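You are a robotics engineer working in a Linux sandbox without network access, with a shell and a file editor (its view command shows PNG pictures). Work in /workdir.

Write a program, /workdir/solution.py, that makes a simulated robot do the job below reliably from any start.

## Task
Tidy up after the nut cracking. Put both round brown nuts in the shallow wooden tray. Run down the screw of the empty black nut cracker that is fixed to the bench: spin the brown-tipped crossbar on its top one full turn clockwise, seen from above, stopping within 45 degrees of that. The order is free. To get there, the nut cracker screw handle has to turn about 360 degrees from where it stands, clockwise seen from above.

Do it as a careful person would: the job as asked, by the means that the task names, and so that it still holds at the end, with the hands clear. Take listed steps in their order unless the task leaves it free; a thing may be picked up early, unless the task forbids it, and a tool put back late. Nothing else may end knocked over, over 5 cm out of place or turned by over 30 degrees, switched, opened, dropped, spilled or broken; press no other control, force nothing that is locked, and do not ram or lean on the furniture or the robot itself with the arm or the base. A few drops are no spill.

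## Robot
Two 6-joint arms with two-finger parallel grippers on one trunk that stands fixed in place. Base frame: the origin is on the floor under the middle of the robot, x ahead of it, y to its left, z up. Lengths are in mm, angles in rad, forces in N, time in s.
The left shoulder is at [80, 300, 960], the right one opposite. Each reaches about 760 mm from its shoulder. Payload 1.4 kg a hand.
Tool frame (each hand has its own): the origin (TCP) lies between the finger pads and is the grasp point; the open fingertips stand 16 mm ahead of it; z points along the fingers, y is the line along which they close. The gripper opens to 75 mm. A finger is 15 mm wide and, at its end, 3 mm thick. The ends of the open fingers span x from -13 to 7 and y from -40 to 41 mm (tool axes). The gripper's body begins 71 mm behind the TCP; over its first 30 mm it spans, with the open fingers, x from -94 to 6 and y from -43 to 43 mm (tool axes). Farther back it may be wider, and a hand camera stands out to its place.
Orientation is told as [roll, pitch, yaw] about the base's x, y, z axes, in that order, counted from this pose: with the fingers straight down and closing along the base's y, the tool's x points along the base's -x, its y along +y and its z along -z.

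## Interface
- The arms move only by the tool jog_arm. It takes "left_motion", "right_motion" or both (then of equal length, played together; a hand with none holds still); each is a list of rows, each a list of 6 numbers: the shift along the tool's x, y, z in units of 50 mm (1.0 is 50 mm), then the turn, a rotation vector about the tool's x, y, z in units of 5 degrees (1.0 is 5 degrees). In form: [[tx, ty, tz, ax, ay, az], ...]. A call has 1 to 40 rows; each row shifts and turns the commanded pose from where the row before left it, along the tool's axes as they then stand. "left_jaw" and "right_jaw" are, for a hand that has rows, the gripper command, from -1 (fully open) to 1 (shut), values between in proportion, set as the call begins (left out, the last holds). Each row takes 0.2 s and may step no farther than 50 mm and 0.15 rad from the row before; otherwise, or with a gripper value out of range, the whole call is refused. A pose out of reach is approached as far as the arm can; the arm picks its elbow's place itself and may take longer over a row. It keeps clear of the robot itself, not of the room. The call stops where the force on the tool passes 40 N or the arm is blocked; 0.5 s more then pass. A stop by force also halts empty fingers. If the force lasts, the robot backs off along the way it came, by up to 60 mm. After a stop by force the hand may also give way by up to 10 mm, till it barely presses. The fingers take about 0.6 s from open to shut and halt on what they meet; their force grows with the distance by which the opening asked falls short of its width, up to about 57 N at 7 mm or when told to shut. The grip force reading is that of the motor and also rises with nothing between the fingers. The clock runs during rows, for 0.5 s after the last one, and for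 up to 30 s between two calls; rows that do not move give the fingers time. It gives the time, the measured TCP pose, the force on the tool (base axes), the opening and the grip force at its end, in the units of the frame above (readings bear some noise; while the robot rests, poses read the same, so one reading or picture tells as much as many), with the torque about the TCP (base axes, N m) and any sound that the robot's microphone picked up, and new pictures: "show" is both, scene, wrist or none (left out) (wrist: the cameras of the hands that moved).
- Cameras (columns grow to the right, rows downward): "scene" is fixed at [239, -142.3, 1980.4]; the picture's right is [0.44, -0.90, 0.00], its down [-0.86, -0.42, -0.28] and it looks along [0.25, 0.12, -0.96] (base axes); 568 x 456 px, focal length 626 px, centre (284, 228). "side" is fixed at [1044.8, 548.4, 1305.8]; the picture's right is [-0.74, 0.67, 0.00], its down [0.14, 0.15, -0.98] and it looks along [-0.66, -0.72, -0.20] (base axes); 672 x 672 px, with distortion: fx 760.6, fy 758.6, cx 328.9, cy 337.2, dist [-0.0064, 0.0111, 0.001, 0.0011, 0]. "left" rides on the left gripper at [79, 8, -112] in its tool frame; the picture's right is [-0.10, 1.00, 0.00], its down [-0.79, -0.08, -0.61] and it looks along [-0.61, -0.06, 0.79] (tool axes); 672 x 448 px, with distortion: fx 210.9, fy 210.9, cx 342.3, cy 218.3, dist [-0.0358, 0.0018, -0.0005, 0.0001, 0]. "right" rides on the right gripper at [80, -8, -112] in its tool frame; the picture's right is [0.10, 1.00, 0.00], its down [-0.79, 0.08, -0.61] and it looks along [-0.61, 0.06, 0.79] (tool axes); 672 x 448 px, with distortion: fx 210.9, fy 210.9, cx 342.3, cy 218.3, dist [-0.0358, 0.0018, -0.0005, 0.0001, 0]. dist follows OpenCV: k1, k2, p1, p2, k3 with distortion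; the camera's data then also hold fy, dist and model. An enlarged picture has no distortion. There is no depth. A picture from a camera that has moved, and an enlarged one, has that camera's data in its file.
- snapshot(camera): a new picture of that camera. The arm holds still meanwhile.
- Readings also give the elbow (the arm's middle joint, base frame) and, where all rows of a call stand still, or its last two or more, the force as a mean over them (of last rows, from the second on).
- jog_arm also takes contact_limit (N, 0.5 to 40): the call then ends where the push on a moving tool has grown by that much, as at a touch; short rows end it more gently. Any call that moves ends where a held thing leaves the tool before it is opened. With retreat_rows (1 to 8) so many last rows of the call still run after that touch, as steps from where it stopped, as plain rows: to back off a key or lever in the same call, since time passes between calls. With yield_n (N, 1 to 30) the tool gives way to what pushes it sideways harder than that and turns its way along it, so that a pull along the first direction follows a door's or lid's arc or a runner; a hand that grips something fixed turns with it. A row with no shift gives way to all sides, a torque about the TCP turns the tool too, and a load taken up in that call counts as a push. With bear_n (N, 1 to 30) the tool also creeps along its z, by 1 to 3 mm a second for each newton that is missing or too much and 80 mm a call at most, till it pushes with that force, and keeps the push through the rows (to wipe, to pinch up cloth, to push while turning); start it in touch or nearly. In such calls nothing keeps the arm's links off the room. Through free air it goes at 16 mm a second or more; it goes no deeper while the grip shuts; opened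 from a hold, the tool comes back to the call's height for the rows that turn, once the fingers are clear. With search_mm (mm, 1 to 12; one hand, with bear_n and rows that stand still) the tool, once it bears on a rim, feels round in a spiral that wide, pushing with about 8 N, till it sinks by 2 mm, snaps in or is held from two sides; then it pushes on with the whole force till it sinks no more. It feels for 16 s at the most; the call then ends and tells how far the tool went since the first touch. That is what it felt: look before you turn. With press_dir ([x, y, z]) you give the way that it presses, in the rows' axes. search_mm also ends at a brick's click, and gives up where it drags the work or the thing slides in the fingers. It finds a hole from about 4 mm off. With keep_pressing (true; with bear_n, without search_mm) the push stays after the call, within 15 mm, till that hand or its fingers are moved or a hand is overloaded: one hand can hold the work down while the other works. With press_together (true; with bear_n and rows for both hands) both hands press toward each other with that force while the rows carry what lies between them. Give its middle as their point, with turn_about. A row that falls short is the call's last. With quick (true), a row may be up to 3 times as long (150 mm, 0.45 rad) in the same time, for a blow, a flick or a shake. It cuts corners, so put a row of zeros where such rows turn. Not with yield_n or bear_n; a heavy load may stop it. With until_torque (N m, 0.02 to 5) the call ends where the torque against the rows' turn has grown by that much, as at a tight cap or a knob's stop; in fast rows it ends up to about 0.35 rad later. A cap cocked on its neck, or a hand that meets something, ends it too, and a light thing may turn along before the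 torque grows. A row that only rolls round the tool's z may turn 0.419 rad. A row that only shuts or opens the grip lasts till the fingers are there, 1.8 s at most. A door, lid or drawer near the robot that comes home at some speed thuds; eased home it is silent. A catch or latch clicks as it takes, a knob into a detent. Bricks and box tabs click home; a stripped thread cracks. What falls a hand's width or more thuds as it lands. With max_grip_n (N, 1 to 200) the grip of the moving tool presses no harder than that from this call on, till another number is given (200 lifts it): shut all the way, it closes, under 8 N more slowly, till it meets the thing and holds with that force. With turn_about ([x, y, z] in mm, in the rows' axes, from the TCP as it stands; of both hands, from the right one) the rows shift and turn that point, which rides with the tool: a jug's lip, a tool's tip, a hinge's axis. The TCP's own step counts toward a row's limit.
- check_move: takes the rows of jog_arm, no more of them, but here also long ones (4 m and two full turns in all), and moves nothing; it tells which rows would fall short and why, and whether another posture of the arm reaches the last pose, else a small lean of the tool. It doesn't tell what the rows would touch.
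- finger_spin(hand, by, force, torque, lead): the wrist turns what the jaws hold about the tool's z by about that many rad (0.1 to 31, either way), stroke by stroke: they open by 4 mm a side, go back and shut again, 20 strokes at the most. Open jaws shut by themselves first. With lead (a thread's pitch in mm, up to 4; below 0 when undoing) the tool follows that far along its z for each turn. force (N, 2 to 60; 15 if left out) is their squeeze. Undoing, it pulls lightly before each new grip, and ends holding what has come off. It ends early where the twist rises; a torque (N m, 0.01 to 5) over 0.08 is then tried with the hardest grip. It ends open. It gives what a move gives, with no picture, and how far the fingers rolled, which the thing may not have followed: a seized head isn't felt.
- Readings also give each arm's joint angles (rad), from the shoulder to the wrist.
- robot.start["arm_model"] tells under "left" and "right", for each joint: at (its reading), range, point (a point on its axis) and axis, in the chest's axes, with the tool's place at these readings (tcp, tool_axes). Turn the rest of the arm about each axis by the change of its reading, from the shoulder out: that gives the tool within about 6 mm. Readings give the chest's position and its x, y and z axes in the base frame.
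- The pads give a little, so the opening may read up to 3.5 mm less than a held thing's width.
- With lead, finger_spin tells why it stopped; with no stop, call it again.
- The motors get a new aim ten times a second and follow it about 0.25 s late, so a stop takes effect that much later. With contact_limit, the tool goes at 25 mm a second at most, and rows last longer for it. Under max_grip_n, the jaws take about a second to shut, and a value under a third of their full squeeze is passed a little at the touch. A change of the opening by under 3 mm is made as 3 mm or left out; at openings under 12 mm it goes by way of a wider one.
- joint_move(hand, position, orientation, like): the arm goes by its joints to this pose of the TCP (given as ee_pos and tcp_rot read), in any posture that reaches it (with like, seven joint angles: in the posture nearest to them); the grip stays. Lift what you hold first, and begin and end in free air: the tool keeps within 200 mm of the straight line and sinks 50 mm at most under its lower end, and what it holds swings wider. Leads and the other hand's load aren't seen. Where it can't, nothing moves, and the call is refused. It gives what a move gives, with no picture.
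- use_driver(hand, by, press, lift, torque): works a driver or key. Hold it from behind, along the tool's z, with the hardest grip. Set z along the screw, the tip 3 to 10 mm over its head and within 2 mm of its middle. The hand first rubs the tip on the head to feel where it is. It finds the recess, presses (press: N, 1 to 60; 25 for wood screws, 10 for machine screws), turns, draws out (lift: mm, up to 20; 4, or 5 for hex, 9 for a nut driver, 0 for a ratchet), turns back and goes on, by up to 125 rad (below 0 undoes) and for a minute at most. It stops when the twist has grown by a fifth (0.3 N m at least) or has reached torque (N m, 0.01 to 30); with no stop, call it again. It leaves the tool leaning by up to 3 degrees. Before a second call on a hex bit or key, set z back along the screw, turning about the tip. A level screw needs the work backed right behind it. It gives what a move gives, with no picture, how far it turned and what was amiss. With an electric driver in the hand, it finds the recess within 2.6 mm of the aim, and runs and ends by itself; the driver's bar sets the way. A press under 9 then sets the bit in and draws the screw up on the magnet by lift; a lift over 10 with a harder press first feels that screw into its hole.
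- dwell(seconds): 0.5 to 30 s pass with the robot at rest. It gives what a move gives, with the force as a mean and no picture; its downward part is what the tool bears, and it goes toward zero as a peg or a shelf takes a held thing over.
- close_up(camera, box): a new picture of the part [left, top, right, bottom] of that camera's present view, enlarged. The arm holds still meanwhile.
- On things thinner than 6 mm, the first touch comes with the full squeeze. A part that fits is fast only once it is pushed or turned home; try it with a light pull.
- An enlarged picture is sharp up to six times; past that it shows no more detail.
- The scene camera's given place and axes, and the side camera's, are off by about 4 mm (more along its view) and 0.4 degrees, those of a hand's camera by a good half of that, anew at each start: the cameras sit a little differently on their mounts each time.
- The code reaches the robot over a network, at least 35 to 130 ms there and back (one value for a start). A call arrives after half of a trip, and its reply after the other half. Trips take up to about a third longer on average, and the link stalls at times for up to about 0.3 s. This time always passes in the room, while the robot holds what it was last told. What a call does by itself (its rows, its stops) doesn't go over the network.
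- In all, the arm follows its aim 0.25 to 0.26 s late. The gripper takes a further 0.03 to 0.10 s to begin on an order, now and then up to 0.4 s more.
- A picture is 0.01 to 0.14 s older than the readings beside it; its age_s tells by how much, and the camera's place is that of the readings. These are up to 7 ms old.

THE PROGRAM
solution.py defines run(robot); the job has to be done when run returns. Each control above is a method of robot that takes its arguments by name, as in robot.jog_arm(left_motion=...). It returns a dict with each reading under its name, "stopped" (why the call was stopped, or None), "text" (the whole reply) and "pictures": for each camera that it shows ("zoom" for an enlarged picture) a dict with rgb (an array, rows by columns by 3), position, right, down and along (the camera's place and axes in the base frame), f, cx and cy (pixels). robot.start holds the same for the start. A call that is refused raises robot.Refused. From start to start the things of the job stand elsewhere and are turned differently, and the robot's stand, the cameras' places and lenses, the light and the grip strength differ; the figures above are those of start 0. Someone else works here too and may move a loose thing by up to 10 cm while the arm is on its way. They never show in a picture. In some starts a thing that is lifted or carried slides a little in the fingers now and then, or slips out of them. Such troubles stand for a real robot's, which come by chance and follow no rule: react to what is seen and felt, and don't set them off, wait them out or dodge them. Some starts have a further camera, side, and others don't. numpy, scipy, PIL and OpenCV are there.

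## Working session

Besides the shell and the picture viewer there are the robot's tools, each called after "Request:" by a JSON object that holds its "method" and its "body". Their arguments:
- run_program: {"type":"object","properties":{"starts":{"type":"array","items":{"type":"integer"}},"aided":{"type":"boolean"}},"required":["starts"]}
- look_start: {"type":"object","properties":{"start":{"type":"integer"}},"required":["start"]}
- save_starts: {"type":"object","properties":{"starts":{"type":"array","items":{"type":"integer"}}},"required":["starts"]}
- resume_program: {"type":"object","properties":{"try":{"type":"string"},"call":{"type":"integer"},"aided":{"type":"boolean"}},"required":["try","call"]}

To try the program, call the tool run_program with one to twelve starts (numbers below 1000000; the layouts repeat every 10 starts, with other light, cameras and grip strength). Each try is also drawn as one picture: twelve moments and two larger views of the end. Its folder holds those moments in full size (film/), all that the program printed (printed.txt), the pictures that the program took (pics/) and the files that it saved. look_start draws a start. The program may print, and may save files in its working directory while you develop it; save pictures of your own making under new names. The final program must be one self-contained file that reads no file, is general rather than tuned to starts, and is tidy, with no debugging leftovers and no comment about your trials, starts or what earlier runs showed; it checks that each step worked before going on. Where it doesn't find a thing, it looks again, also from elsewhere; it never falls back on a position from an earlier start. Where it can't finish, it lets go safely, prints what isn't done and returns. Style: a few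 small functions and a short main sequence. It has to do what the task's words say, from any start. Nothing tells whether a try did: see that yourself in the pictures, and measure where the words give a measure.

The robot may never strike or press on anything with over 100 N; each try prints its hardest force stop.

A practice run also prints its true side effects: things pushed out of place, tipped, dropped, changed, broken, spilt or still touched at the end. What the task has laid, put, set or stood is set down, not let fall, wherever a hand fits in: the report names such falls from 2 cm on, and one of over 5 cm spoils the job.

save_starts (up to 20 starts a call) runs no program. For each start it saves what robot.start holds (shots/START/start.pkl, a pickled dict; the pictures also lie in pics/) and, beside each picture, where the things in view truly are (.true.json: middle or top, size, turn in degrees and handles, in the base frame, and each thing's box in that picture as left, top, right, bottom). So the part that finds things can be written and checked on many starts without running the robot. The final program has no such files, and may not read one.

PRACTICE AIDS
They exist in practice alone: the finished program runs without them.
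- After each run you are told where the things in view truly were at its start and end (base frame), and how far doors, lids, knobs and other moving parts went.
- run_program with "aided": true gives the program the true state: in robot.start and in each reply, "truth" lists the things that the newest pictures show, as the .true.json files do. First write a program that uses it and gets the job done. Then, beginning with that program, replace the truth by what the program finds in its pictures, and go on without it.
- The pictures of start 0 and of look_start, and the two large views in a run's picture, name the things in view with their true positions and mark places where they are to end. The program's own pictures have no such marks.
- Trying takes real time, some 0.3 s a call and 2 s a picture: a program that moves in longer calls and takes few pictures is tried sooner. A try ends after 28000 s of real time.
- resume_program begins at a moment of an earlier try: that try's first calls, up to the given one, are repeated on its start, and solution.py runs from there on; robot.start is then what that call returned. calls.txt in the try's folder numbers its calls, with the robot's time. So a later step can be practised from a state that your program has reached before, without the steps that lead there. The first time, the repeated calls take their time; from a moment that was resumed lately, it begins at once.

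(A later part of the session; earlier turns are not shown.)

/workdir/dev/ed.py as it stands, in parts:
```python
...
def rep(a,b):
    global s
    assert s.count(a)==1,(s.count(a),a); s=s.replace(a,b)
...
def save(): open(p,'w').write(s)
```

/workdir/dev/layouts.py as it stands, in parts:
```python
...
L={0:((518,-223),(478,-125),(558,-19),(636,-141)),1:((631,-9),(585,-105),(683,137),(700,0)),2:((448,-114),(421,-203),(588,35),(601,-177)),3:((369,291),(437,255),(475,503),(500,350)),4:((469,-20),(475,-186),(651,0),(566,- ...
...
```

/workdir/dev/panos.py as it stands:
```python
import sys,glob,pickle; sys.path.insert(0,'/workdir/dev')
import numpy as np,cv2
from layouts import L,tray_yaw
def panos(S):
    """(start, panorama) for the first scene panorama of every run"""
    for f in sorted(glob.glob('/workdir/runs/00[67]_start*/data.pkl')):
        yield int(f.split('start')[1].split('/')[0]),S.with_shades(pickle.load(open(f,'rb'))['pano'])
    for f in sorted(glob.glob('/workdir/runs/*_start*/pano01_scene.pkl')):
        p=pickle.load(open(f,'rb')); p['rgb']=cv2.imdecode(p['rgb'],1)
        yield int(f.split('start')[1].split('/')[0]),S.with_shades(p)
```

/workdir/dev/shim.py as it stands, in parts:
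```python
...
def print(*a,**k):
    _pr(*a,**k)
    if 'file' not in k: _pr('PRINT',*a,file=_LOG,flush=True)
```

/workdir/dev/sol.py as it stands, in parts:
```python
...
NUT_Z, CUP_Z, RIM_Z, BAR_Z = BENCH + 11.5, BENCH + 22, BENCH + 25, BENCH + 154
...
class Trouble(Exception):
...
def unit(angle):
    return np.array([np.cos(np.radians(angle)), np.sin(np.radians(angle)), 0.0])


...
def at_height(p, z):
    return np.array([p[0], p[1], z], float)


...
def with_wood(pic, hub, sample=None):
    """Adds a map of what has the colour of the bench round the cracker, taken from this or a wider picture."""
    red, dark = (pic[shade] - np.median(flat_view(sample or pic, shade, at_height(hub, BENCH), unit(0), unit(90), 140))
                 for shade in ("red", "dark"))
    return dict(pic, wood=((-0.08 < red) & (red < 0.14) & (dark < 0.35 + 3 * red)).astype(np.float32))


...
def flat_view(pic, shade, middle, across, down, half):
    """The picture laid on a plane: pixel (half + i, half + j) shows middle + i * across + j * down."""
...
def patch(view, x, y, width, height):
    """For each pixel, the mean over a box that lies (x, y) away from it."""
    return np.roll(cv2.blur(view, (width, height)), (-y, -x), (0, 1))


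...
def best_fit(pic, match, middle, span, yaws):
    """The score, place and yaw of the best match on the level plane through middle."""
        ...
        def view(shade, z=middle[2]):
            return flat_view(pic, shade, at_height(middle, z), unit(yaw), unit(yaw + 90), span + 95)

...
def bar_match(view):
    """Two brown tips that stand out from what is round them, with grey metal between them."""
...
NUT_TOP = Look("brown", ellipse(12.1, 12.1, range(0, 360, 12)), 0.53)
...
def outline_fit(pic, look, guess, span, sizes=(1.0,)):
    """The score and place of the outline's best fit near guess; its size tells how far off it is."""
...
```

View /tmp/m.png

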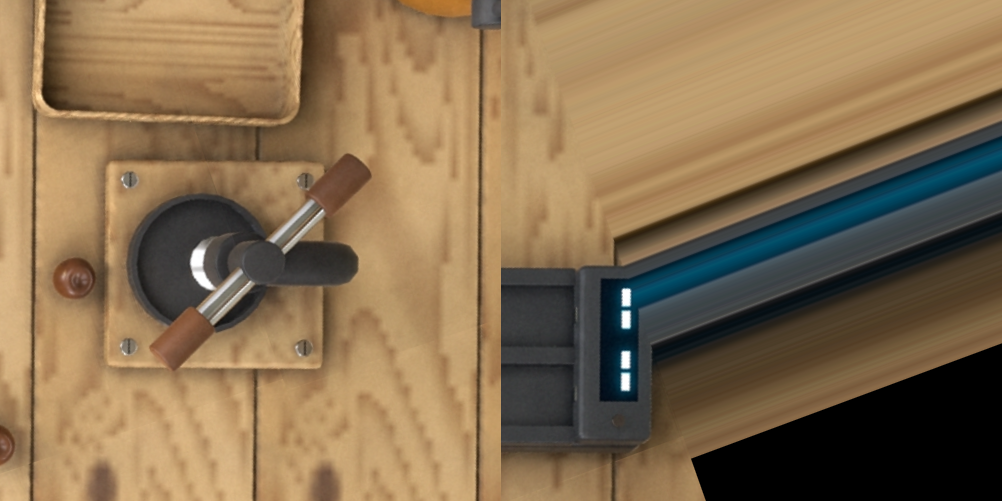

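View /tmp/p.png

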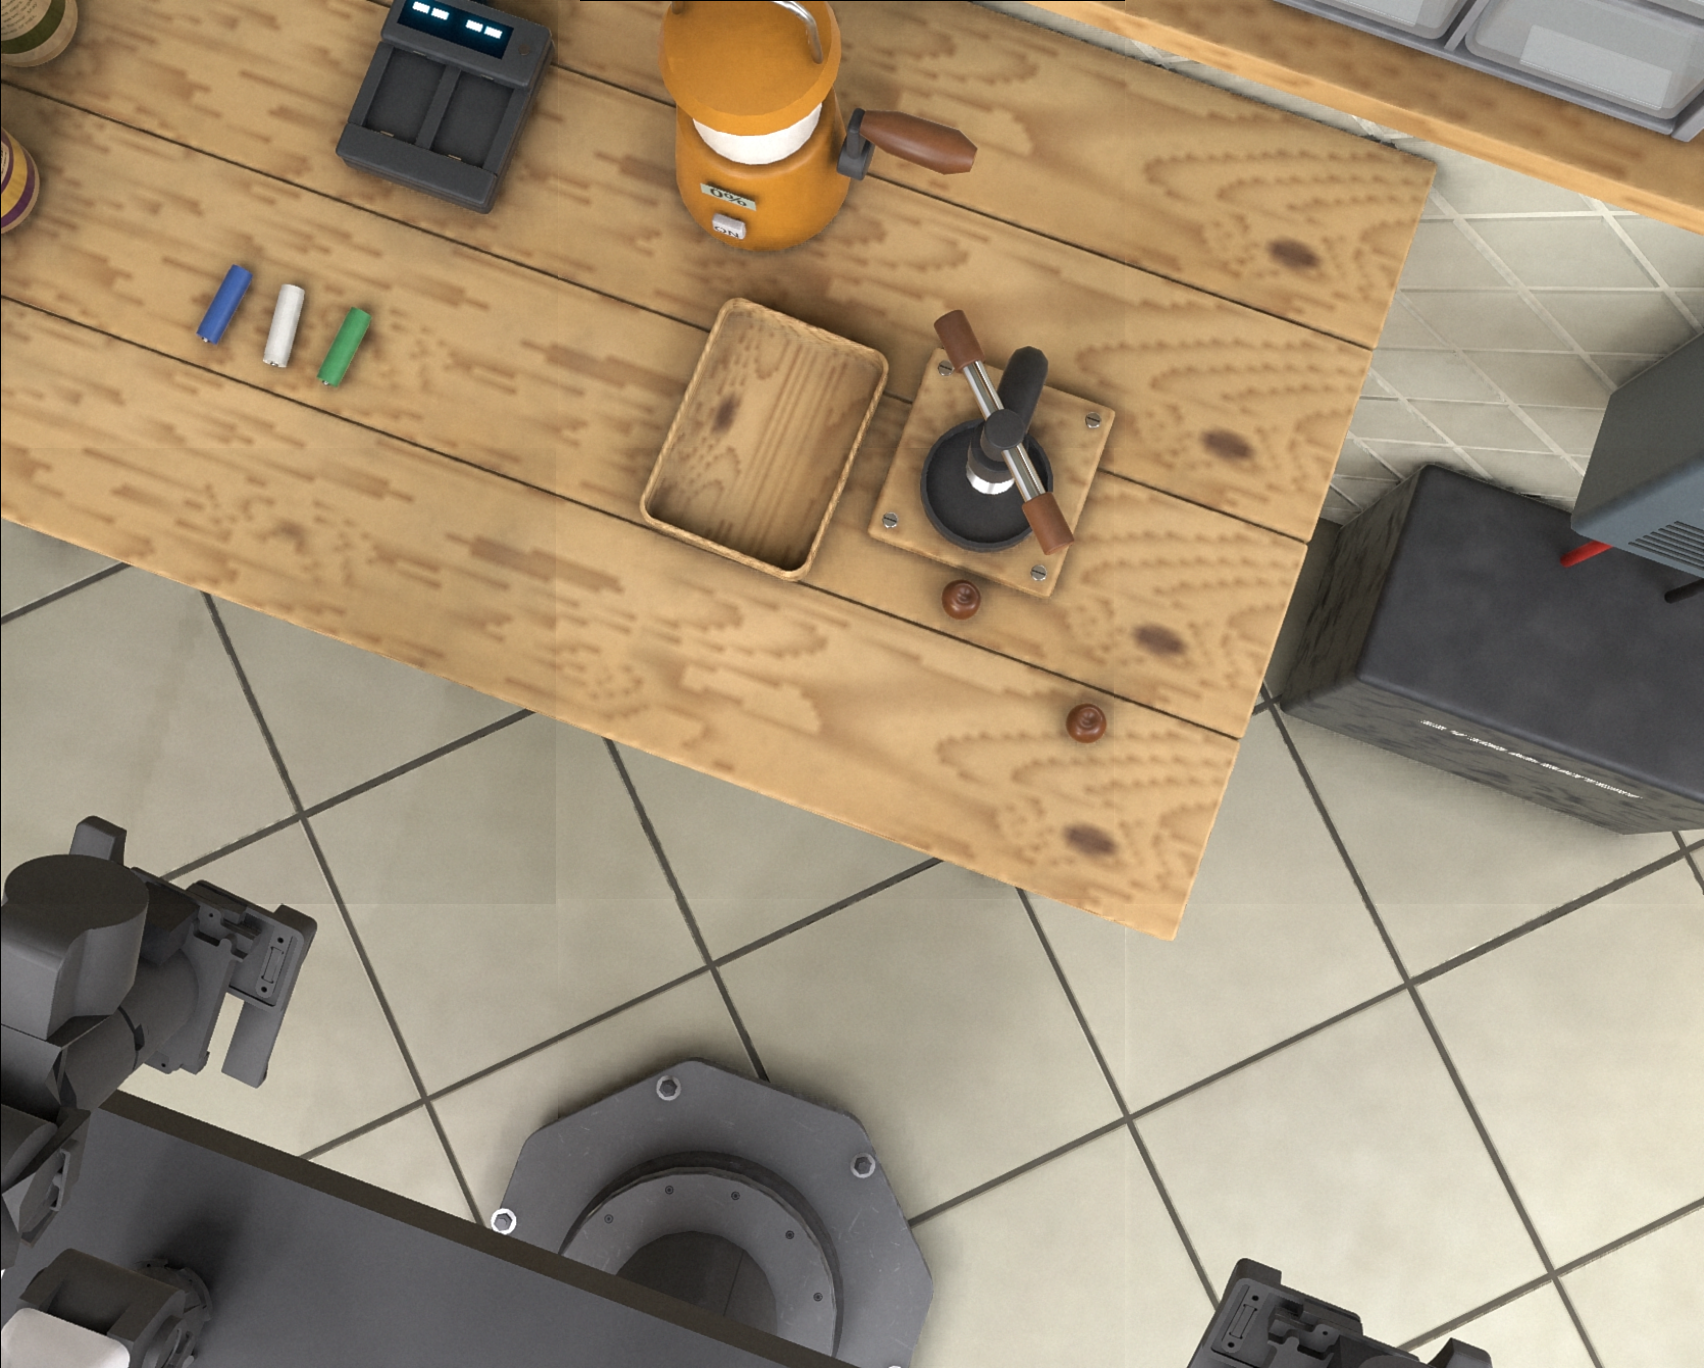

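```bash
cd /workdir/dev; cp sol.py sol_v4.py; cat ed.py; python - <<'E'
from ed import rep, between, save
rep('''    """Adds maps of logarithmic colour ratios, whose steps hardly depend on the light."""
    r, g, b = cv2.split(np.log(cv2.GaussianBlur(pic["rgb"].astype(np.float32), (0, 0), 0.8) + 2))
    return dict(pic, red=r - g, brown=r + 0.35 * b - 1.45 * g, dark=-g / 2)
''','''    """Adds maps of logarithmic colour ratios, whose steps hardly depend on the light, and one of the picture's inside."""
    r, g, b = cv2.split(np.log(cv2.GaussianBlur(pic["rgb"].astype(np.float32), (0, 0), 0.8) + 2))
    inside = np.pad(np.ones_like(g[3:-3, 3:-3]), 3)
    return dict(pic, red=r - g, brown=r + 0.35 * b - 1.45 * g, dark=-g / 2, inside=inside)
''')
rep('''        _, top, _, (i, j) = cv2.minMaxLoc(match(view)[95:-95, 95:-95])
''','''        _, top, _, (i, j) = cv2.minMaxLoc((match(view) * patch(view("inside"), 0, 0, 81, 81) ** 2)[95:-95, 95:-95])
''')
rep('''ends.append(sum(np.minimum(step / 0.15, 1 + step) for step in steps) / 5)''','''ends.append(sum(np.minimum(step / 0.15, 1 + np.tanh(3 * step) / 3) for step in steps) / 5)''')
rep('''    view = flat_view(pic, "brown", middle, unit(0), unit(90), span)
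    blobs, fits, nuts = patch(view, 0, 0, 19, 19) - patch(view, 0, 0, 45, 45), [], []
''','''    view, inside = (flat_view(pic, shade, middle, unit(0), unit(90), span) for shade in ("brown", "inside"))
    blobs, fits, nuts = (patch(view, 0, 0, 19, 19) - patch(view, 0, 0, 45, 45)) * (patch(inside, 0, 0, 19, 19) > 0.99), [], []
''')
save()
E
cat layouts.py | head -30; ls ../runs/*/pano01_scene.pkl | wc -l; ls ../runs/00[67]_start*/data.pkl | wc -l; ls ../runs/*/pano*_side.pkl | wc -l; ls *.py
```

```text
p='/workdir/dev/sol.py'; s=open(p).read()
def rep(a,b):
    global s
    assert s.count(a)==1,(s.count(a),a); s=s.replace(a,b)
def between(a,b,new):
    global s
    i=s.index(a); j=s.index(b,i) if b else len(s); s=s[:i]+new+s[j:]
def save(): open(p,'w').write(s)
import sys,json,glob,pickle; sys.path.insert(0,'/workdir/dev')
import numpy as np
np.set_printoptions(suppress=True,precision=0,linewidth=200)
L={0:((518,-223),(478,-125),(558,-19),(636,-141)),1:((631,-9),(585,-105),(683,137),(700,0)),2:((448,-114),(421,-203),(588,35),(601,-177)),3:((369,291),(437,255),(475,503),(500,350)),4:((469,-20),(475,-186),(651,0),(566,-141)),5:((563,-144),(502,-74),(684,-42),(636,-212)),6:((606,2),(572,-150),(597,256),(700,-100)),7:((624,-13),(650,-117),(683,129),(707,-71)),8:((473,-174),(487,-36),(631,54),(601,-106)),9:((499,-102),(461,-137),(554,14),(566,-141))}
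def tray_yaw(k):
    for f in glob.glob(f'/workdir/shots/{k}/pics/*true.json'):
        j=json.load(open(f)); j=j if isinstance(j,list) else j.get('things',j)
        for t in j:
            if t['name']=='nut tray': return [v for key,v in t.items() if 'yaw' in key or 'turn' in key][0]
class R: pass
def bench(S,k,off=(0,0,0)):
    r=R(); r.start=pickle.load(open(f'/workdir/shots/{k}/start.pkl','rb'))
    b=S.Bench(r,[S.Hand(r,x) for x in('left','right')]); n1,n2,t,h=L[k]
    for hand in b.hands: hand.offset=np.array(off,float)
    b.hub=np.array([*h,S.BAR_Z]); b.frame=0. if k in(1,3,6) else -45.; b.bar=b.frame+45; b.tray=np.array([*t,S.RIM_Z]); b.tray_yaw=float(tray_yaw(k))
    b.nuts=[b.settled(np.array([*n,0.])) for n in(n1,n2)]
    b.pic=dict(position=np.array([500,0,3000.]),right=np.array([0,-1,0.]),down=np.array([-1,0,0.]),along=np.array([0,0,-1.]),f=100,cx=50,cy=50,wood=np.ones((100,100),np.float32))
    return b
def plan(S,k,off=(0,0,0)):
    b=bench(S,k,off); print('layout',k,'off',off,'yaw',b.tray_yaw)
    for _ in range(4):
        if not b.loose_nuts(): break
        h,n,pose=S.best_pick(b); m=S.best_hold(h,n,b.solids(but=n))[0]
        b.nuts=[o for o in b.nuts if o is not n]
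        m2,p2=S.best_drop_off(h,b,b.solids()); spot=b.settled(S.shifted(p2,S.HOLD)[:3])
        rel=np.array([(spot-b.tray)@S.unit(b.tray_yaw+a) for a in(0,90)])
        print('    ',h.side[0],pose,f'{m:.1f} room {S.room(pose,b.solids()):.0f} reach {S.spare_reach(h,pose):.0f} ->',p2,f'{m2:.1f} room {S.room(p2,b.solids()):.0f} reach {S.spare_reach(h,p2):.0f}',rel if b.in_tray(spot) else 'relay')
        b.nuts.append(spot)
if __name__=='__main__':
    import sol
45
14
4
base.py
collect.py
data.py
e1.py
e2.py
e3.py
e4.py
ed.py
exp1.py
faults.py
kin.py
layouts.py
mosaic.py
nutfalse.py
nutfit.py
nutopt.py
nutprof.py
nutset.py
panos.py
picks.py
shim.py
sol.py
sol_v1.py
sol_v2.py
sol_v3.py
sol_v4.py
t_bar.py
t_bar2.py
t_bar3.py
t_bar4.py
t_bar5.py
t_fc.py
t_frame.py
t_lim.py
t_moved.py
t_nut.py
t_nut2.py
t_out.py
t_out2.py
t_out3.py
t_plan.py
t_show.py
t_tips.py
t_tips2.py
t_tips3.py
t_tray.py
util.py
vis.py
zooms.py
```

```bash
cd /workdir/dev; cat > t_all.py <<'E'
import sys; sys.path.insert(0,'/workdir/dev')
import sol as S
from sol import *
from panos import *
np.set_printoptions(suppress=True,precision=0,linewidth=220)
def both(pic,match,middle,span,yaws,true,r):
    t=f=(-9,None,None)
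    g=np.arange(-span,span+1)
    for yaw in yaws:
        def view(shade,z=middle[2]): return flat_view(pic,shade,at_height(middle,z),unit(yaw),unit(yaw+90),span+95)
        m=(match(view)*patch(view("inside"),0,0,81,81)**2)[95:-95,95:-95]
        d=np.array([*true,0])-middle; near=np.hypot(g[None]-d@unit(yaw),g[:,None]-d@unit(yaw+90))<r
        for k,mask in enumerate((near,~near)):
            _,top,_,(i,j)=cv2.minMaxLoc(m,mask.astype(np.uint8)); c=(top,middle+(i-span)*unit(yaw)+(j-span)*unit(yaw+90),yaw)
            if k==0 and top>t[0]: t=c
            if k==1 and top>f[0]: f=c
    return t,f
part=int(sys.argv[1])
for n,(s,P) in enumerate(panos(S)):
    if n%2!=part: continue
    n1,n2,tr,h=L[s%10]
    t,f=both(P,cracker_match,np.array([650,0,BAR_Z]),520,range(0,180,6),h,35)
    W=with_wood(P,t[1]); tt,tf=both(W,tray_match,at_height(t[1],RIM_Z),450,range(0,180,4),tr,25)
    middle=at_height(t[1],NUT_Z); span=450
    view, inside = (flat_view(P, shade, middle, unit(0), unit(90), span) for shade in ("brown", "inside"))
    blobs=(patch(view, 0, 0, 19, 19) - patch(view, 0, 0, 45, 45)) * (patch(inside, 0, 0, 19, 19) > 0.99); fits=[]
    for _ in range(80):
        i,j=cv2.minMaxLoc(blobs)[3]; cv2.circle(blobs,(i,j),16,-1,-1); fits.append(outline_fit(P,NUT_TOP,middle+[i-span,j-span,0],8))
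    ns=[max([a for a,p in fits if np.linalg.norm(p[:2]-q)<20],default=0) for q in(n1,n2)]
    nf=max([(a,p) for a,p in fits if min(np.linalg.norm(p[:2]-q) for q in(n1,n2))>=20],key=lambda x:x[0])
    print(f'{s:4d} cr {t[0]:.2f} false {f[0]:.2f}',f[1][:2],f'| tray {tt[0]:.2f} false {tf[0]:.2f}',tf[1][:2],f'| nuts {ns[0]:.2f} {ns[1]:.2f} false {nf[0]:.2f}',nf[1][:2],flush=True)
E
(OMP_NUM_THREADS=1 timeout 560 python t_all.py 0 > /tmp/a0.txt 2>&1 &) ; OMP_NUM_THREADS=1 timeout 560 python t_all.py 1 > /tmp/a1.txt 2>&1; sleep 10; cat /tmp/a0.txt /tmp/a1.txt | awk '{print $1%10, $0}' | sort -n
```

```text
0    0 cr 1.04 false 0.26 [ 651. -173.] | tray 0.92 false 0.56 [ 516. -228.] | nuts 0.76 0.73 false 0.48 [ 637. -146.]
0    0 cr 1.06 false 0.27 [ 651. -173.] | tray 0.92 false 0.57 [ 516. -229.] | nuts 0.77 0.74 false 0.48 [ 637. -146.]
0   10 cr 1.18 false 0.45 [ 617. -108.] | tray 0.93 false 0.49 [ 530. -212.] | nuts 0.72 0.73 false 0.45 [ 453. -438.]
0   20 cr 1.16 false 0.38 [961.  50.] | tray 0.92 false 0.49 [ 435. -118.] | nuts 0.71 0.69 false 0.38 [ 755. -159.]
0  110 cr 1.15 false 0.53 [ 723. -155.] | tray 0.91 false 0.52 [ 385. -249.] | nuts 0.74 0.70 false 0.44 [ 664. -133.]
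1    1 cr 1.04 false 0.38 [689.  34.] | tray 0.87 false 0.57 [665.  14.] | nuts 0.71 0.72 false 0.42 [ 838. -266.]
1   21 cr 1.15 false 0.30 [777. 377.] | tray 0.91 false 0.56 [687.  25.] | nuts 0.70 0.72 false 0.43 [ 791. -355.]
1   41 cr 0.99 false 0.44 [780. 362.] | tray 0.84 false 0.53 [654.  14.] | nuts 0.62 0.75 false 0.41 [838. 424.]
1  101 cr 1.08 false 0.53 [728. -22.] | tray 0.88 false 0.73 [707. 130.] | nuts 0.73 0.75 false 0.45 [895. 413.]
1  111 cr 1.16 false 0.69 [805. 368.] | tray 0.81 false 0.54 [727.  52.] | nuts 0.71 0.71 false 0.46 [833.  65.]
1  121 cr 0.96 false 0.32 [787. 350.] | tray 0.84 false 0.55 [652.  15.] | nuts 0.60 0.75 false 0.37 [631. 426.]
2    2 cr 0.93 false 0.34 [908.  -1.] | tray 0.90 false 0.70 [569.  18.] | nuts 0.71 0.65 false 0.45 [609. 169.]
2   12 cr 1.17 false 0.43 [ 573. -154.] | tray 0.93 false 0.58 [540.  59.] | nuts 0.71 0.71 false 0.40 [ 563. -209.]
2   12 cr 1.17 false 0.43 [ 573. -154.] | tray 0.93 false 0.58 [543.  60.] | nuts 0.71 0.71 false 0.40 [ 794. -258.]
2  112 cr 1.15 false 0.24 [ 622. -206.] | tray 0.91 false 0.55 [547.  57.] | nuts 0.72 0.70 false 0.42 [ 600. -199.]
3    3 cr 1.12 false 0.47 [508. 439.] | tray 0.77 false 0.51 [486. 467.] | nuts 0.73 0.64 false 0.43 [556. 565.]
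3    3 cr 1.12 false 0.47 [508. 439.] | tray 0.78 false 0.51 [827. 633.] | nuts 0.74 0.63 false 0.44 [464. 474.]
3   13 cr 1.14 false 0.33 [574. 406.] | tray 0.85 false 0.57 [264.  80.] | nuts 0.70 0.61 false 0.44 [494. 375.]
3   23 cr 1.14 false 0.28 [532. 366.] | tray 0.85 false 0.53 [681. 649.] | nuts 0.56 0.65 false 0.40 [707. 421.]
3   33 cr 1.11 false 0.44 [573. 460.] | tray 0.85 false 0.54 [590. 612.] | nuts 0.71 0.61 false 0.45 [374. 311.]
3   43 cr 0.67 false 0.59 [ 221. -534.] | tray 0.89 false 0.76 [495. 521.] | nuts 0.76 0.69 false 0.51 [429. 157.]
3   53 cr 1.10 false 0.46 [509. 450.] | tray 0.76 false 0.59 [481. 479.] | nuts 0.71 0.63 false 0.45 [538. 583.]
3   63 cr 1.10 false 0.54 [505. 420.] | tray 0.76 false 0.57 [475. 478.] | nuts 0.75 0.64 false 0.39 [543. 534.]
3   63 cr 1.11 false 0.53 [505. 420.] | tray 0.73 false 0.58 [475. 478.] | nuts 0.75 0.63 false 0.39 [452. 443.]
3   73 cr 1.14 false 0.32 [479. 378.] | tray 0.92 false 0.52 [671. 625.] | nuts 0.59 0.62 false 0.40 [691. 420.]
3   83 cr 1.13 false 0.74 [497. 385.] | tray 0.78 false 0.58 [455. 519.] | nuts 0.69 0.61 false 0.69 [361. 316.]
3   93 cr 0.98 false 0.43 [657.   3.] | tray 0.93 false 0.49 [782. 416.] | nuts 0.72 0.62 false 0.44 [654. 103.]
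3  103 cr 1.10 false 0.36 [516. 445.] | tray 0.76 false 0.55 [503. 471.] | nuts 0.71 0.61 false 0.45 [473. 490.]
3  113 cr 0.89 false 0.28 [238. 428.] | tray 0.92 false 0.55 [481. 246.] | nuts 0.74 0.65 false 0.62 [660. 151.]
4   24 cr 1.17 false 0.46 [888.  51.] | tray 0.91 false 0.50 [859. -62.] | nuts 0.74 0.66 false 0.42 [ 682. -176.]
4   44 cr 1.16 false 0.37 [894.  55.] | tray 0.92 false 0.49 [ 459. -218.] | nuts 0.76 0.65 false 0.42 [ 697. -163.]
4   44 cr 1.16 false 0.37 [894.  55.] | tray 0.92 false 0.49 [901. -62.] | nuts 0.76 0.64 false 0.42 [ 698. -163.]
4  104 cr 1.07 false 0.28 [892.  57.] | tray 0.91 false 0.50 [ 459. -209.] | nuts 0.78 0.67 false 0.44 [ 707. -152.]
4  114 cr 1.14 false 0.30 [ 566. -176.] | tray 0.92 false 0.49 [ 607. -122.] | nuts 0.72 0.70 false 0.38 [ 505. -105.]
4  124 cr 1.13 false 0.48 [ 551. -173.] | tray 0.91 false 0.54 [663. -22.] | nuts 0.67 0.69 false 0.35 [858. 217.]
5    5 cr 1.15 false 0.32 [ 666. -231.] | tray 0.80 false 0.51 [707. -53.] | nuts 0.71 0.72 false 0.43 [ 506. -492.]
5   15 cr 1.17 false 0.69 [963. -10.] | tray 0.86 false 0.54 [ 616. -162.] | nuts 0.68 0.66 false 0.51 [700. 201.]
5   55 cr 1.15 false 0.38 [945. -10.] | tray 0.76 false 0.55 [ 609. -160.] | nuts 0.70 0.68 false 0.51 [688. 210.]
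5  105 cr 1.05 false 0.30 [ 337. -262.] | tray 0.85 false 0.53 [ 514. -301.] | nuts 0.72 0.70 false 0.42 [ 647. -219.]
5  115 cr 0.92 false 0.20 [ 730. -240.] | tray 0.76 false 0.52 [709. -39.] | nuts 0.70 0.69 false 0.43 [ 789. -226.]
6   46 cr 1.14 false 0.56 [790. 277.] | tray 0.92 false 0.53 [869. 173.] | nuts 0.69 0.68 false 0.41 [911. -24.]
6  106 cr 1.15 false 0.30 [ 738. -106.] | tray 0.90 false 0.50 [866. 191.] | nuts 0.70 0.71 false 0.43 [ 703. -103.]
6  126 cr 1.16 false 0.66 [841. 278.] | tray 0.84 false 0.49 [679. -85.] | nuts 0.69 0.70 false 0.40 [877. 315.]
7    7 cr 1.17 false 0.38 [ 428. -431.] | tray 0.92 false 0.55 [698. 149.] | nuts 0.73 0.67 false 0.57 [ 406. -516.]
7   17 cr 1.17 false 0.29 [1012.  124.] | tray 0.93 false 0.54 [627. 154.] | nuts 0.73 0.64 false 0.42 [687. -24.]
7   67 cr 1.16 false 0.22 [ 727. -107.] | tray 0.91 false 0.50 [1100.   15.] | nuts 0.75 0.61 false 0.45 [704. -89.]
7  117 cr 0.96 false 0.27 [ 719. -104.] | tray 0.92 false 0.56 [672. 104.] | nuts 0.77 0.61 false 0.52 [ 447. -454.]
7  127 cr 1.16 false 0.45 [1038.  121.] | tray 0.92 false 0.53 [1019.   11.] | nuts 0.73 0.66 false 0.46 [784. 347.]
8    8 cr 1.16 false 0.43 [578. -80.] | tray 0.89 false 0.51 [903. -26.] | nuts 0.67 0.72 false 0.44 [ 441. -403.]
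8   48 cr 1.17 false 0.36 [907.  79.] | tray 0.79 false 0.51 [884. -29.] | nuts 0.60 0.73 false 0.49 [600. 238.]
8  128 cr 0.95 false 0.37 [ 694. -125.] | tray 0.86 false 0.48 [895. -14.] | nuts 0.60 0.70 false 0.45 [1034.   64.]
8  138 cr 1.18 false 0.43 [923.  90.] | tray 0.88 false 0.51 [ 868. -132.] | nuts 0.64 0.73 false 0.42 [ 718. -133.]
9    9 cr 1.04 false 0.34 [ 575. -175.] | tray 0.76 false 0.51 [547. -10.] | nuts 0.71 0.68 false 0.45 [ 564. -124.]
9   19 cr 1.15 false 0.68 [887.  50.] | tray 0.77 false 0.54 [863. -67.] | nuts 0.69 0.60 false 0.47 [620. 264.]
9   19 cr 1.16 false 0.68 [887.  50.] | tray 0.77 false 0.54 [863. -67.] | nuts 0.69 0.60 false 0.47 [620. 264.]
9   39 cr 1.16 false 0.47 [889.  54.] | tray 0.87 false 0.50 [889. -53.] | nuts 0.70 0.63 false 0.45 [606. 253.]
9  119 cr 1.15 false 0.30 [ 593. -173.] | tray 0.92 false 0.55 [891. -60.] | nuts 0.71 0.66 false 0.39 [ 655. -149.]
9  129 cr 1.16 false 0.35 [ 595. -165.] | tray 0.92 false 0.51 [ 460. -224.] | nuts 0.71 0.66 false 0.41 [ 556. -142.]
9  139 cr 1.04 false 0.37 [ 653. -167.] | tray 0.88 false 0.51 [ 450. -220.] | nuts 0.73 0.65 false 0.46 [ 708. -150.]
```

```bash
cd /workdir/dev; ls -d ../runs/*_start{43,83,113,7}; cat > t_look.py <<'E'
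import sys; sys.path.insert(0,'/workdir/dev')
import sol as S
from sol import *
from panos import *
want={43:[(500,350,BAR_Z),(221,-534,BAR_Z),(429,157,NUT_Z)],83:[(500,350,BAR_Z),(361,316,NUT_Z)],113:[(500,350,BAR_Z),(660,151,NUT_Z)],7:[(406,-516,NUT_Z)]}
T=[]
for s,P in panos(S):
    for p in want.pop(s,[]):
        im=flat_view(P,'rgb',np.array(p,float),unit(0)/1.5,unit(-90)/1.5,170).copy(); cv2.circle(im,(170,170),24,(0,255,0),1); cv2.putText(im,str(s),(5,20),0,0.7,(255,0,0),2); T.append(im)
cv2.imwrite('/tmp/m.png',np.vstack([np.hstack(T[:4]),np.hstack(T[4:8])])[...,::-1])
E
python t_look.py
```

```text
../runs/007_start43
../runs/010_start7
../runs/012_start83
../runs/013_start113
```

View /tmp/m.png

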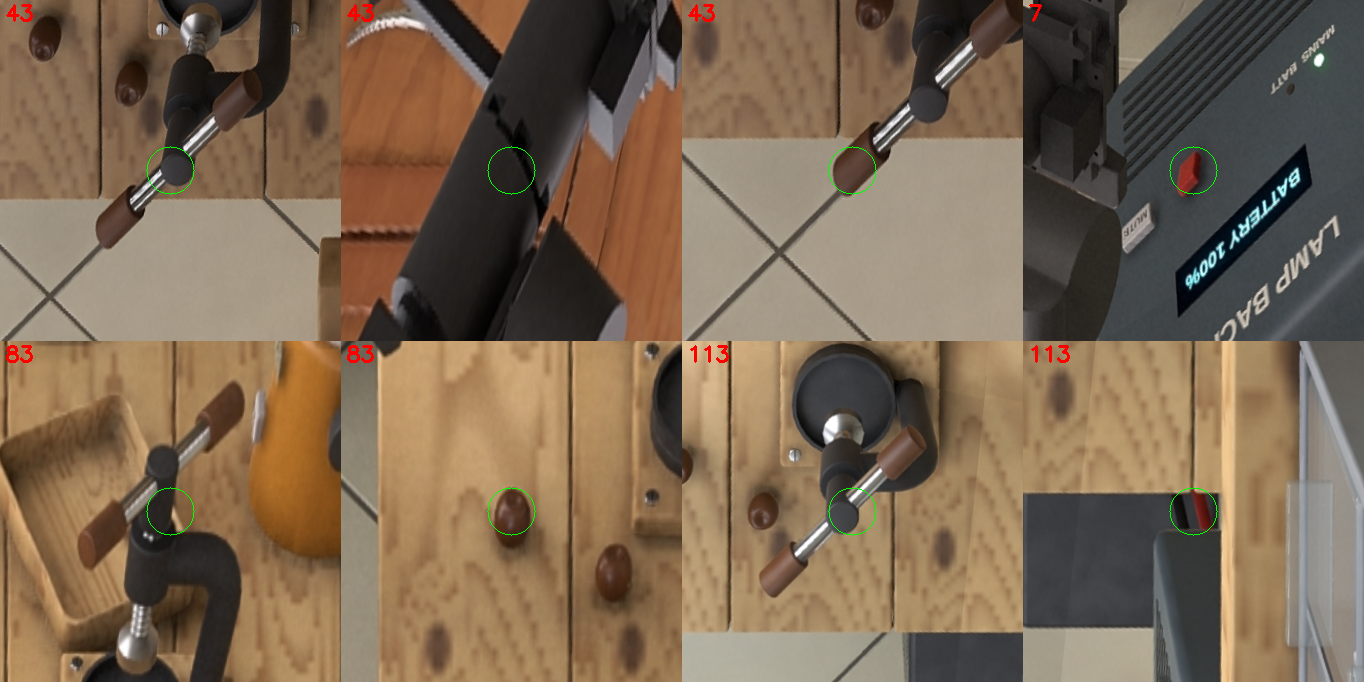

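```bash
cd /workdir/dev; cat > t_feat.py <<'E'
import sys; sys.path.insert(0,'/workdir/dev')
import sol as S
from sol import *
from panos import *
import re
np.set_printoptions(suppress=True,precision=2,linewidth=220)
rows={}
for l in open('/tmp/a0.txt').readlines()+open('/tmp/a1.txt').readlines():
    b=re.findall(r'\[(.*?)\]',l); rows[int(l.split()[0])]=[np.array(x.split(),float) for x in b]
def feats(P,xy,span):
    sc,p,yaw=best_fit(P,cracker_match,np.array([*xy,BAR_Z],float),span,range(0,180,6))
    def view(shade,z=BAR_Z): return flat_view(P,shade,at_height(p,z),unit(yaw),unit(yaw+90),100)
    c=lambda m:float(m[100,100]); d=view('dark')
    cup=[c(patch(v,0,0,61,61)-patch(v,0,0,141,141)) for v in (view("dark",CUP_Z),-2*view("red",CUP_Z))]
    sh=[c(patch(d,0,0,13,13)-patch(d,25*s,0,23,7)) for s in(-1,1)]
    return p,f'{sc:.2f} bar {c(bar_match(view)):.2f} cup {cup[0]:.2f} {cup[1]:.2f} shine {min(sh):5.2f}'
for s,P in panos(S):
    if s not in rows: continue
    f,_,nf=rows.pop(s); n1,n2,tr,h=L[s%10]
    hub,a=feats(P,h,28); W=with_wood(P,hub)
    wf=[float(flat_view(W,'wood',at_height(q+(hub[:2]-h)*(k<2),NUT_Z),unit(0),unit(90),25).mean()) for k,q in enumerate((np.array(n1),np.array(n2),nf))]
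    print(f'{s:4d}',a,'| F',feats(P,f,1)[1],'| wood',np.array(wf),P['position'].round())
E
timeout 570 python t_feat.py | awk '{print $1%10, $0}' | sort -n | cut -c3-
```

```text
   0 1.04 bar 1.15 cup 0.19 0.12 shine  0.24 | F 0.26 bar 0.26 cup 0.18 0.13 shine  0.14 | wood [0.85 0.85 0.05] [ 239. -142. 1980.]
  10 1.18 bar 1.18 cup 0.19 0.26 shine  0.37 | F 0.45 bar 0.45 cup 0.17 0.13 shine -0.47 | wood [0.86 0.86 0.  ] [ 463.   40. 2004.]
  20 1.16 bar 1.16 cup 0.16 0.13 shine  0.23 | F 0.38 bar 0.48 cup 0.15 0.10 shine  0.05 | wood [0.86 0.86 0.76] [ 260.    9. 1994.]
 110 1.15 bar 1.15 cup 0.23 0.13 shine  0.26 | F 0.53 bar 0.54 cup 0.13 0.15 shine -0.14 | wood [0.84 0.85 0.15] [  91. -136. 1934.]
   1 1.03 bar 1.03 cup 0.19 0.29 shine  0.34 | F 0.37 bar 0.80 cup 0.06 0.10 shine -0.33 | wood [0.82 0.85 0.01] [ 566.  316. 1962.]
  21 1.15 bar 1.15 cup 0.15 0.25 shine  0.34 | F 0.30 bar 0.34 cup 0.12 0.12 shine  0.03 | wood [0.86 0.86 0.01] [ 446.  -11. 2014.]
  41 1.00 bar 1.00 cup 0.16 0.25 shine  0.33 | F 0.44 bar 0.46 cup 0.15 0.12 shine -0.04 | wood [0.71 0.85 0.01] [ 699. -256. 1967.]
 101 1.08 bar 1.08 cup 0.14 0.21 shine  0.36 | F 0.55 bar 0.55 cup 0.15 0.15 shine -0.07 | wood [0.8  0.86 0.14] [ 638. -259. 1975.]
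 111 1.16 bar 1.16 cup 0.20 0.26 shine  0.24 | F 0.69 bar 0.69 cup 0.14 0.13 shine -0.26 | wood [0.82 0.83 0.71] [ 257.  -87. 1967.]
 121 0.97 bar 0.97 cup 0.18 0.29 shine  0.30 | F 0.32 bar 0.40 cup 0.15 0.12 shine -0.05 | wood [0.72 0.86 0.5 ] [ 755. -146. 1980.]
   2 0.93 bar 1.07 cup 0.22 0.11 shine  0.16 | F 0.34 bar 0.49 cup 0.14 0.09 shine  0.01 | wood [0.85 0.84 0.66] [ 110.  -63. 1958.]
  12 1.17 bar 1.17 cup 0.22 0.24 shine  0.42 | F 0.45 bar 0.50 cup 0.15 0.12 shine -0.43 | wood [0.86 0.84 0.49] [ 448.   31. 2010.]
 112 1.15 bar 1.15 cup 0.18 0.13 shine  0.28 | F 0.24 bar 0.24 cup 0.13 0.13 shine  0.46 | wood [0.86 0.83 0.09] [ 248.  -76. 1997.]
   3 1.13 bar 1.13 cup 0.21 0.23 shine  0.32 | F 0.47 bar 0.47 cup 0.14 0.14 shine -0.08 | wood [0.79 0.77 0.47] [ 478. -568. 1821.]
  13 1.14 bar 1.14 cup 0.20 0.14 shine  0.21 | F 0.33 bar 0.49 cup 0.09 0.12 shine -0.11 | wood [0.74 0.82 0.09] [ 108. -126. 2063.]
  23 1.14 bar 1.14 cup 0.23 0.27 shine  0.35 | F 0.28 bar 0.28 cup 0.16 0.15 shine -0.07 | wood [0.55 0.85 0.74] [ 218.  523. 2051.]
  33 1.11 bar 1.11 cup 0.20 0.25 shine  0.21 | F 0.44 bar 0.44 cup 0.17 0.16 shine -0.13 | wood [0.77 0.76 0.77] [ 271. -584. 1808.]
  43 0.66 bar 0.81 cup 0.11 0.26 shine  0.15 | F 0.62 bar 0.65 cup 0.19 0.13 shine  0.11 | wood [0.82 0.78 0.3 ] [ 652. 1233. 1878.]
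  53 1.09 bar 1.09 cup 0.17 0.25 shine  0.40 | F 0.46 bar 0.46 cup 0.22 0.13 shine -0.03 | wood [0.78 0.77 0.64] [ 547. -563. 1811.]
  63 1.11 bar 1.11 cup 0.18 0.23 shine  0.24 | F 0.53 bar 0.53 cup 0.14 0.13 shine -0.06 | wood [0.79 0.78 0.51] [ 523. -499. 1879.]
  73 1.14 bar 1.14 cup 0.23 0.27 shine  0.36 | F 0.33 bar 0.35 cup 0.13 0.12 shine -0.21 | wood [0.61 0.85 0.74] [ 240.  530. 2052.]
  83 1.14 bar 1.14 cup 0.21 0.25 shine  0.38 | F 0.81 bar 0.81 cup 0.18 0.23 shine  0.23 | wood [0.78 0.75 0.78] [ 324. -907. 1978.]
  93 0.98 bar 0.98 cup 0.16 0.27 shine  0.38 | F 0.43 bar 0.46 cup 0.12 0.13 shine  0.31 | wood [0.86 0.79 0.01] [ 440.  742. 1934.]
 103 1.09 bar 1.09 cup 0.19 0.26 shine  0.28 | F 0.36 bar 0.39 cup 0.13 0.12 shine -0.07 | wood [0.78 0.77 0.46] [ 517. -593. 1786.]
 113 0.89 bar 0.91 cup 0.13 0.26 shine  0.42 | F 0.28 bar 0.39 cup 0.10 0.09 shine -0.11 | wood [0.84 0.83 0.38] [ 503.  857. 1823.]
  24 1.17 bar 1.17 cup 0.20 0.22 shine  0.27 | F 0.46 bar 0.54 cup 0.14 0.11 shine -0.21 | wood [0.85 0.84 0.75] [ 221.   75. 2003.]
  44 1.16 bar 1.16 cup 0.17 0.16 shine  0.25 | F 0.37 bar 0.38 cup 0.14 0.13 shine -0.01 | wood [0.86 0.86 0.77] [ 222.   25. 2007.]
 104 1.07 bar 1.15 cup 0.19 0.12 shine  0.16 | F 0.28 bar 0.32 cup 0.15 0.13 shine  0.11 | wood [0.84 0.84 0.76] [ 148.  -36. 1988.]
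 114 1.14 bar 1.14 cup 0.24 0.26 shine  0.34 | F 0.32 bar 0.41 cup 0.11 0.10 shine -0.06 | wood [0.85 0.86 0.65] [ 540. -351. 1957.]
 124 1.13 bar 1.13 cup 0.25 0.26 shine  0.32 | F 0.51 bar 0.59 cup 0.11 0.12 shine -0.11 | wood [0.86 0.86 0.56] [ 590. -330. 1956.]
   5 1.15 bar 1.15 cup 0.23 0.27 shine  0.38 | F 0.33 bar 0.33 cup 0.17 0.13 shine  0.18 | wood [0.85 0.85 0.01] [ 615.  112. 1995.]
  15 1.17 bar 1.17 cup 0.23 0.25 shine  0.32 | F 0.69 bar 0.69 cup 0.14 0.13 shine -0.29 | wood [0.85 0.85 0.56] [ 242.   78. 2004.]
  55 1.15 bar 1.15 cup 0.20 0.15 shine  0.23 | F 0.38 bar 0.47 cup 0.14 0.10 shine  0.02 | wood [0.84 0.84 0.53] [  95.  -37. 1970.]
 105 1.05 bar 1.13 cup 0.20 0.12 shine  0.18 | F 0.30 bar 0.36 cup 0.11 0.11 shine -0.15 | wood [0.85 0.85 0.06] [ 198. -192. 1992.]
 115 0.92 bar 1.11 cup 0.21 0.11 shine  0.24 | F 0.20 bar 0.21 cup 0.13 0.13 shine -0.06 | wood [0.86 0.86 0.75] [ 196. -102. 2005.]
  46 1.14 bar 1.14 cup 0.24 0.27 shine  0.36 | F 0.56 bar 0.56 cup 0.14 0.13 shine  0.31 | wood [0.85 0.85 0.73] [ 303.   -1. 2008.]
 106 1.15 bar 1.15 cup 0.21 0.13 shine  0.25 | F 0.30 bar 0.30 cup 0.15 0.13 shine  0.31 | wood [0.84 0.85 0.07] [ 438. -303. 1968.]
 126 1.16 bar 1.16 cup 0.26 0.31 shine  0.37 | F 0.65 bar 0.67 cup 0.17 0.52 shine -0.11 | wood [0.86 0.87 0.12] [ 650.  -85. 2017.]
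   7 1.17 bar 1.17 cup 0.21 0.29 shine  0.18 | F 0.38 bar 0.66 cup 0.10 0.07 shine -0.52 | wood [0.83 0.81 0.01] [ 330.  363. 1955.]
  17 1.17 bar 1.17 cup 0.18 0.23 shine  0.25 | F 0.29 bar 0.35 cup 0.14 0.11 shine -0.16 | wood [0.82 0.78 0.4 ] [ 451. -300. 1965.]
  67 1.16 bar 1.16 cup 0.18 0.14 shine  0.34 | F 0.23 bar 0.24 cup 0.13 0.12 shine  0.39 | wood [0.85 0.82 0.08] [ 335.   30. 2015.]
 117 0.96 bar 1.14 cup 0.20 0.11 shine  0.27 | F 0.29 bar 0.29 cup 0.18 0.13 shine  0.03 | wood [0.84 0.83 0.  ] [ 291. -115. 1993.]
 127 1.16 bar 1.16 cup 0.23 0.28 shine  0.22 | F 0.45 bar 0.59 cup 0.13 0.13 shine -0.02 | wood [0.84 0.8  0.6 ] [ 364.  217. 2006.]
   8 1.16 bar 1.16 cup 0.22 0.28 shine  0.39 | F 0.43 bar 0.47 cup 0.12 0.13 shine -0.36 | wood [0.86 0.85 0.01] [ 498.  114. 1995.]
  48 1.17 bar 1.17 cup 0.19 0.18 shine  0.16 | F 0.36 bar 0.53 cup 0.12 0.09 shine -0.18 | wood [0.84 0.84 0.72] [ 205.   78. 1976.]
 128 0.95 bar 1.13 cup 0.23 0.11 shine  0.26 | F 0.37 bar 0.59 cup 0.08 0.08 shine -0.10 | wood [0.85 0.84 0.28] [ 138. -102. 1947.]
 138 1.18 bar 1.18 cup 0.20 0.22 shine  0.30 | F 0.44 bar 0.45 cup 0.13 0.13 shine  0.22 | wood [0.85 0.85 0.75] [ 302.   91. 1994.]
   9 1.04 bar 1.13 cup 0.13 0.12 shine  0.17 | F 0.38 bar 0.38 cup 0.20 0.14 shine -0.00 | wood [0.84 0.83 0.13] [ 197. -253. 1962.]
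  19 1.15 bar 1.15 cup 0.20 0.24 shine  0.32 | F 0.68 bar 0.68 cup 0.15 0.13 shine -0.22 | wood [0.83 0.83 0.52] [ 139.  130. 1965.]
  39 1.16 bar 1.16 cup 0.16 0.18 shine  0.27 | F 0.48 bar 0.62 cup 0.14 0.10 shine -0.33 | wood [0.84 0.84 0.61] [ 141.   63. 1976.]
 119 1.15 bar 1.15 cup 0.19 0.27 shine  0.36 | F 0.30 bar 0.30 cup 0.20 0.14 shine  0.36 | wood [0.86 0.85 0.79] [ 420.  -85. 2010.]
 129 1.16 bar 1.16 cup 0.18 0.18 shine  0.36 | F 0.35 bar 0.35 cup 0.21 0.20 shine -0.21 | wood [0.85 0.85 0.12] [ 292. -159. 1997.]
 139 1.04 bar 1.15 cup 0.21 0.12 shine  0.25 | F 0.36 bar 0.57 cup 0.11 0.08 shine -0.13 | wood [0.83 0.83 0.75] [ 100. -100. 1963.]
```

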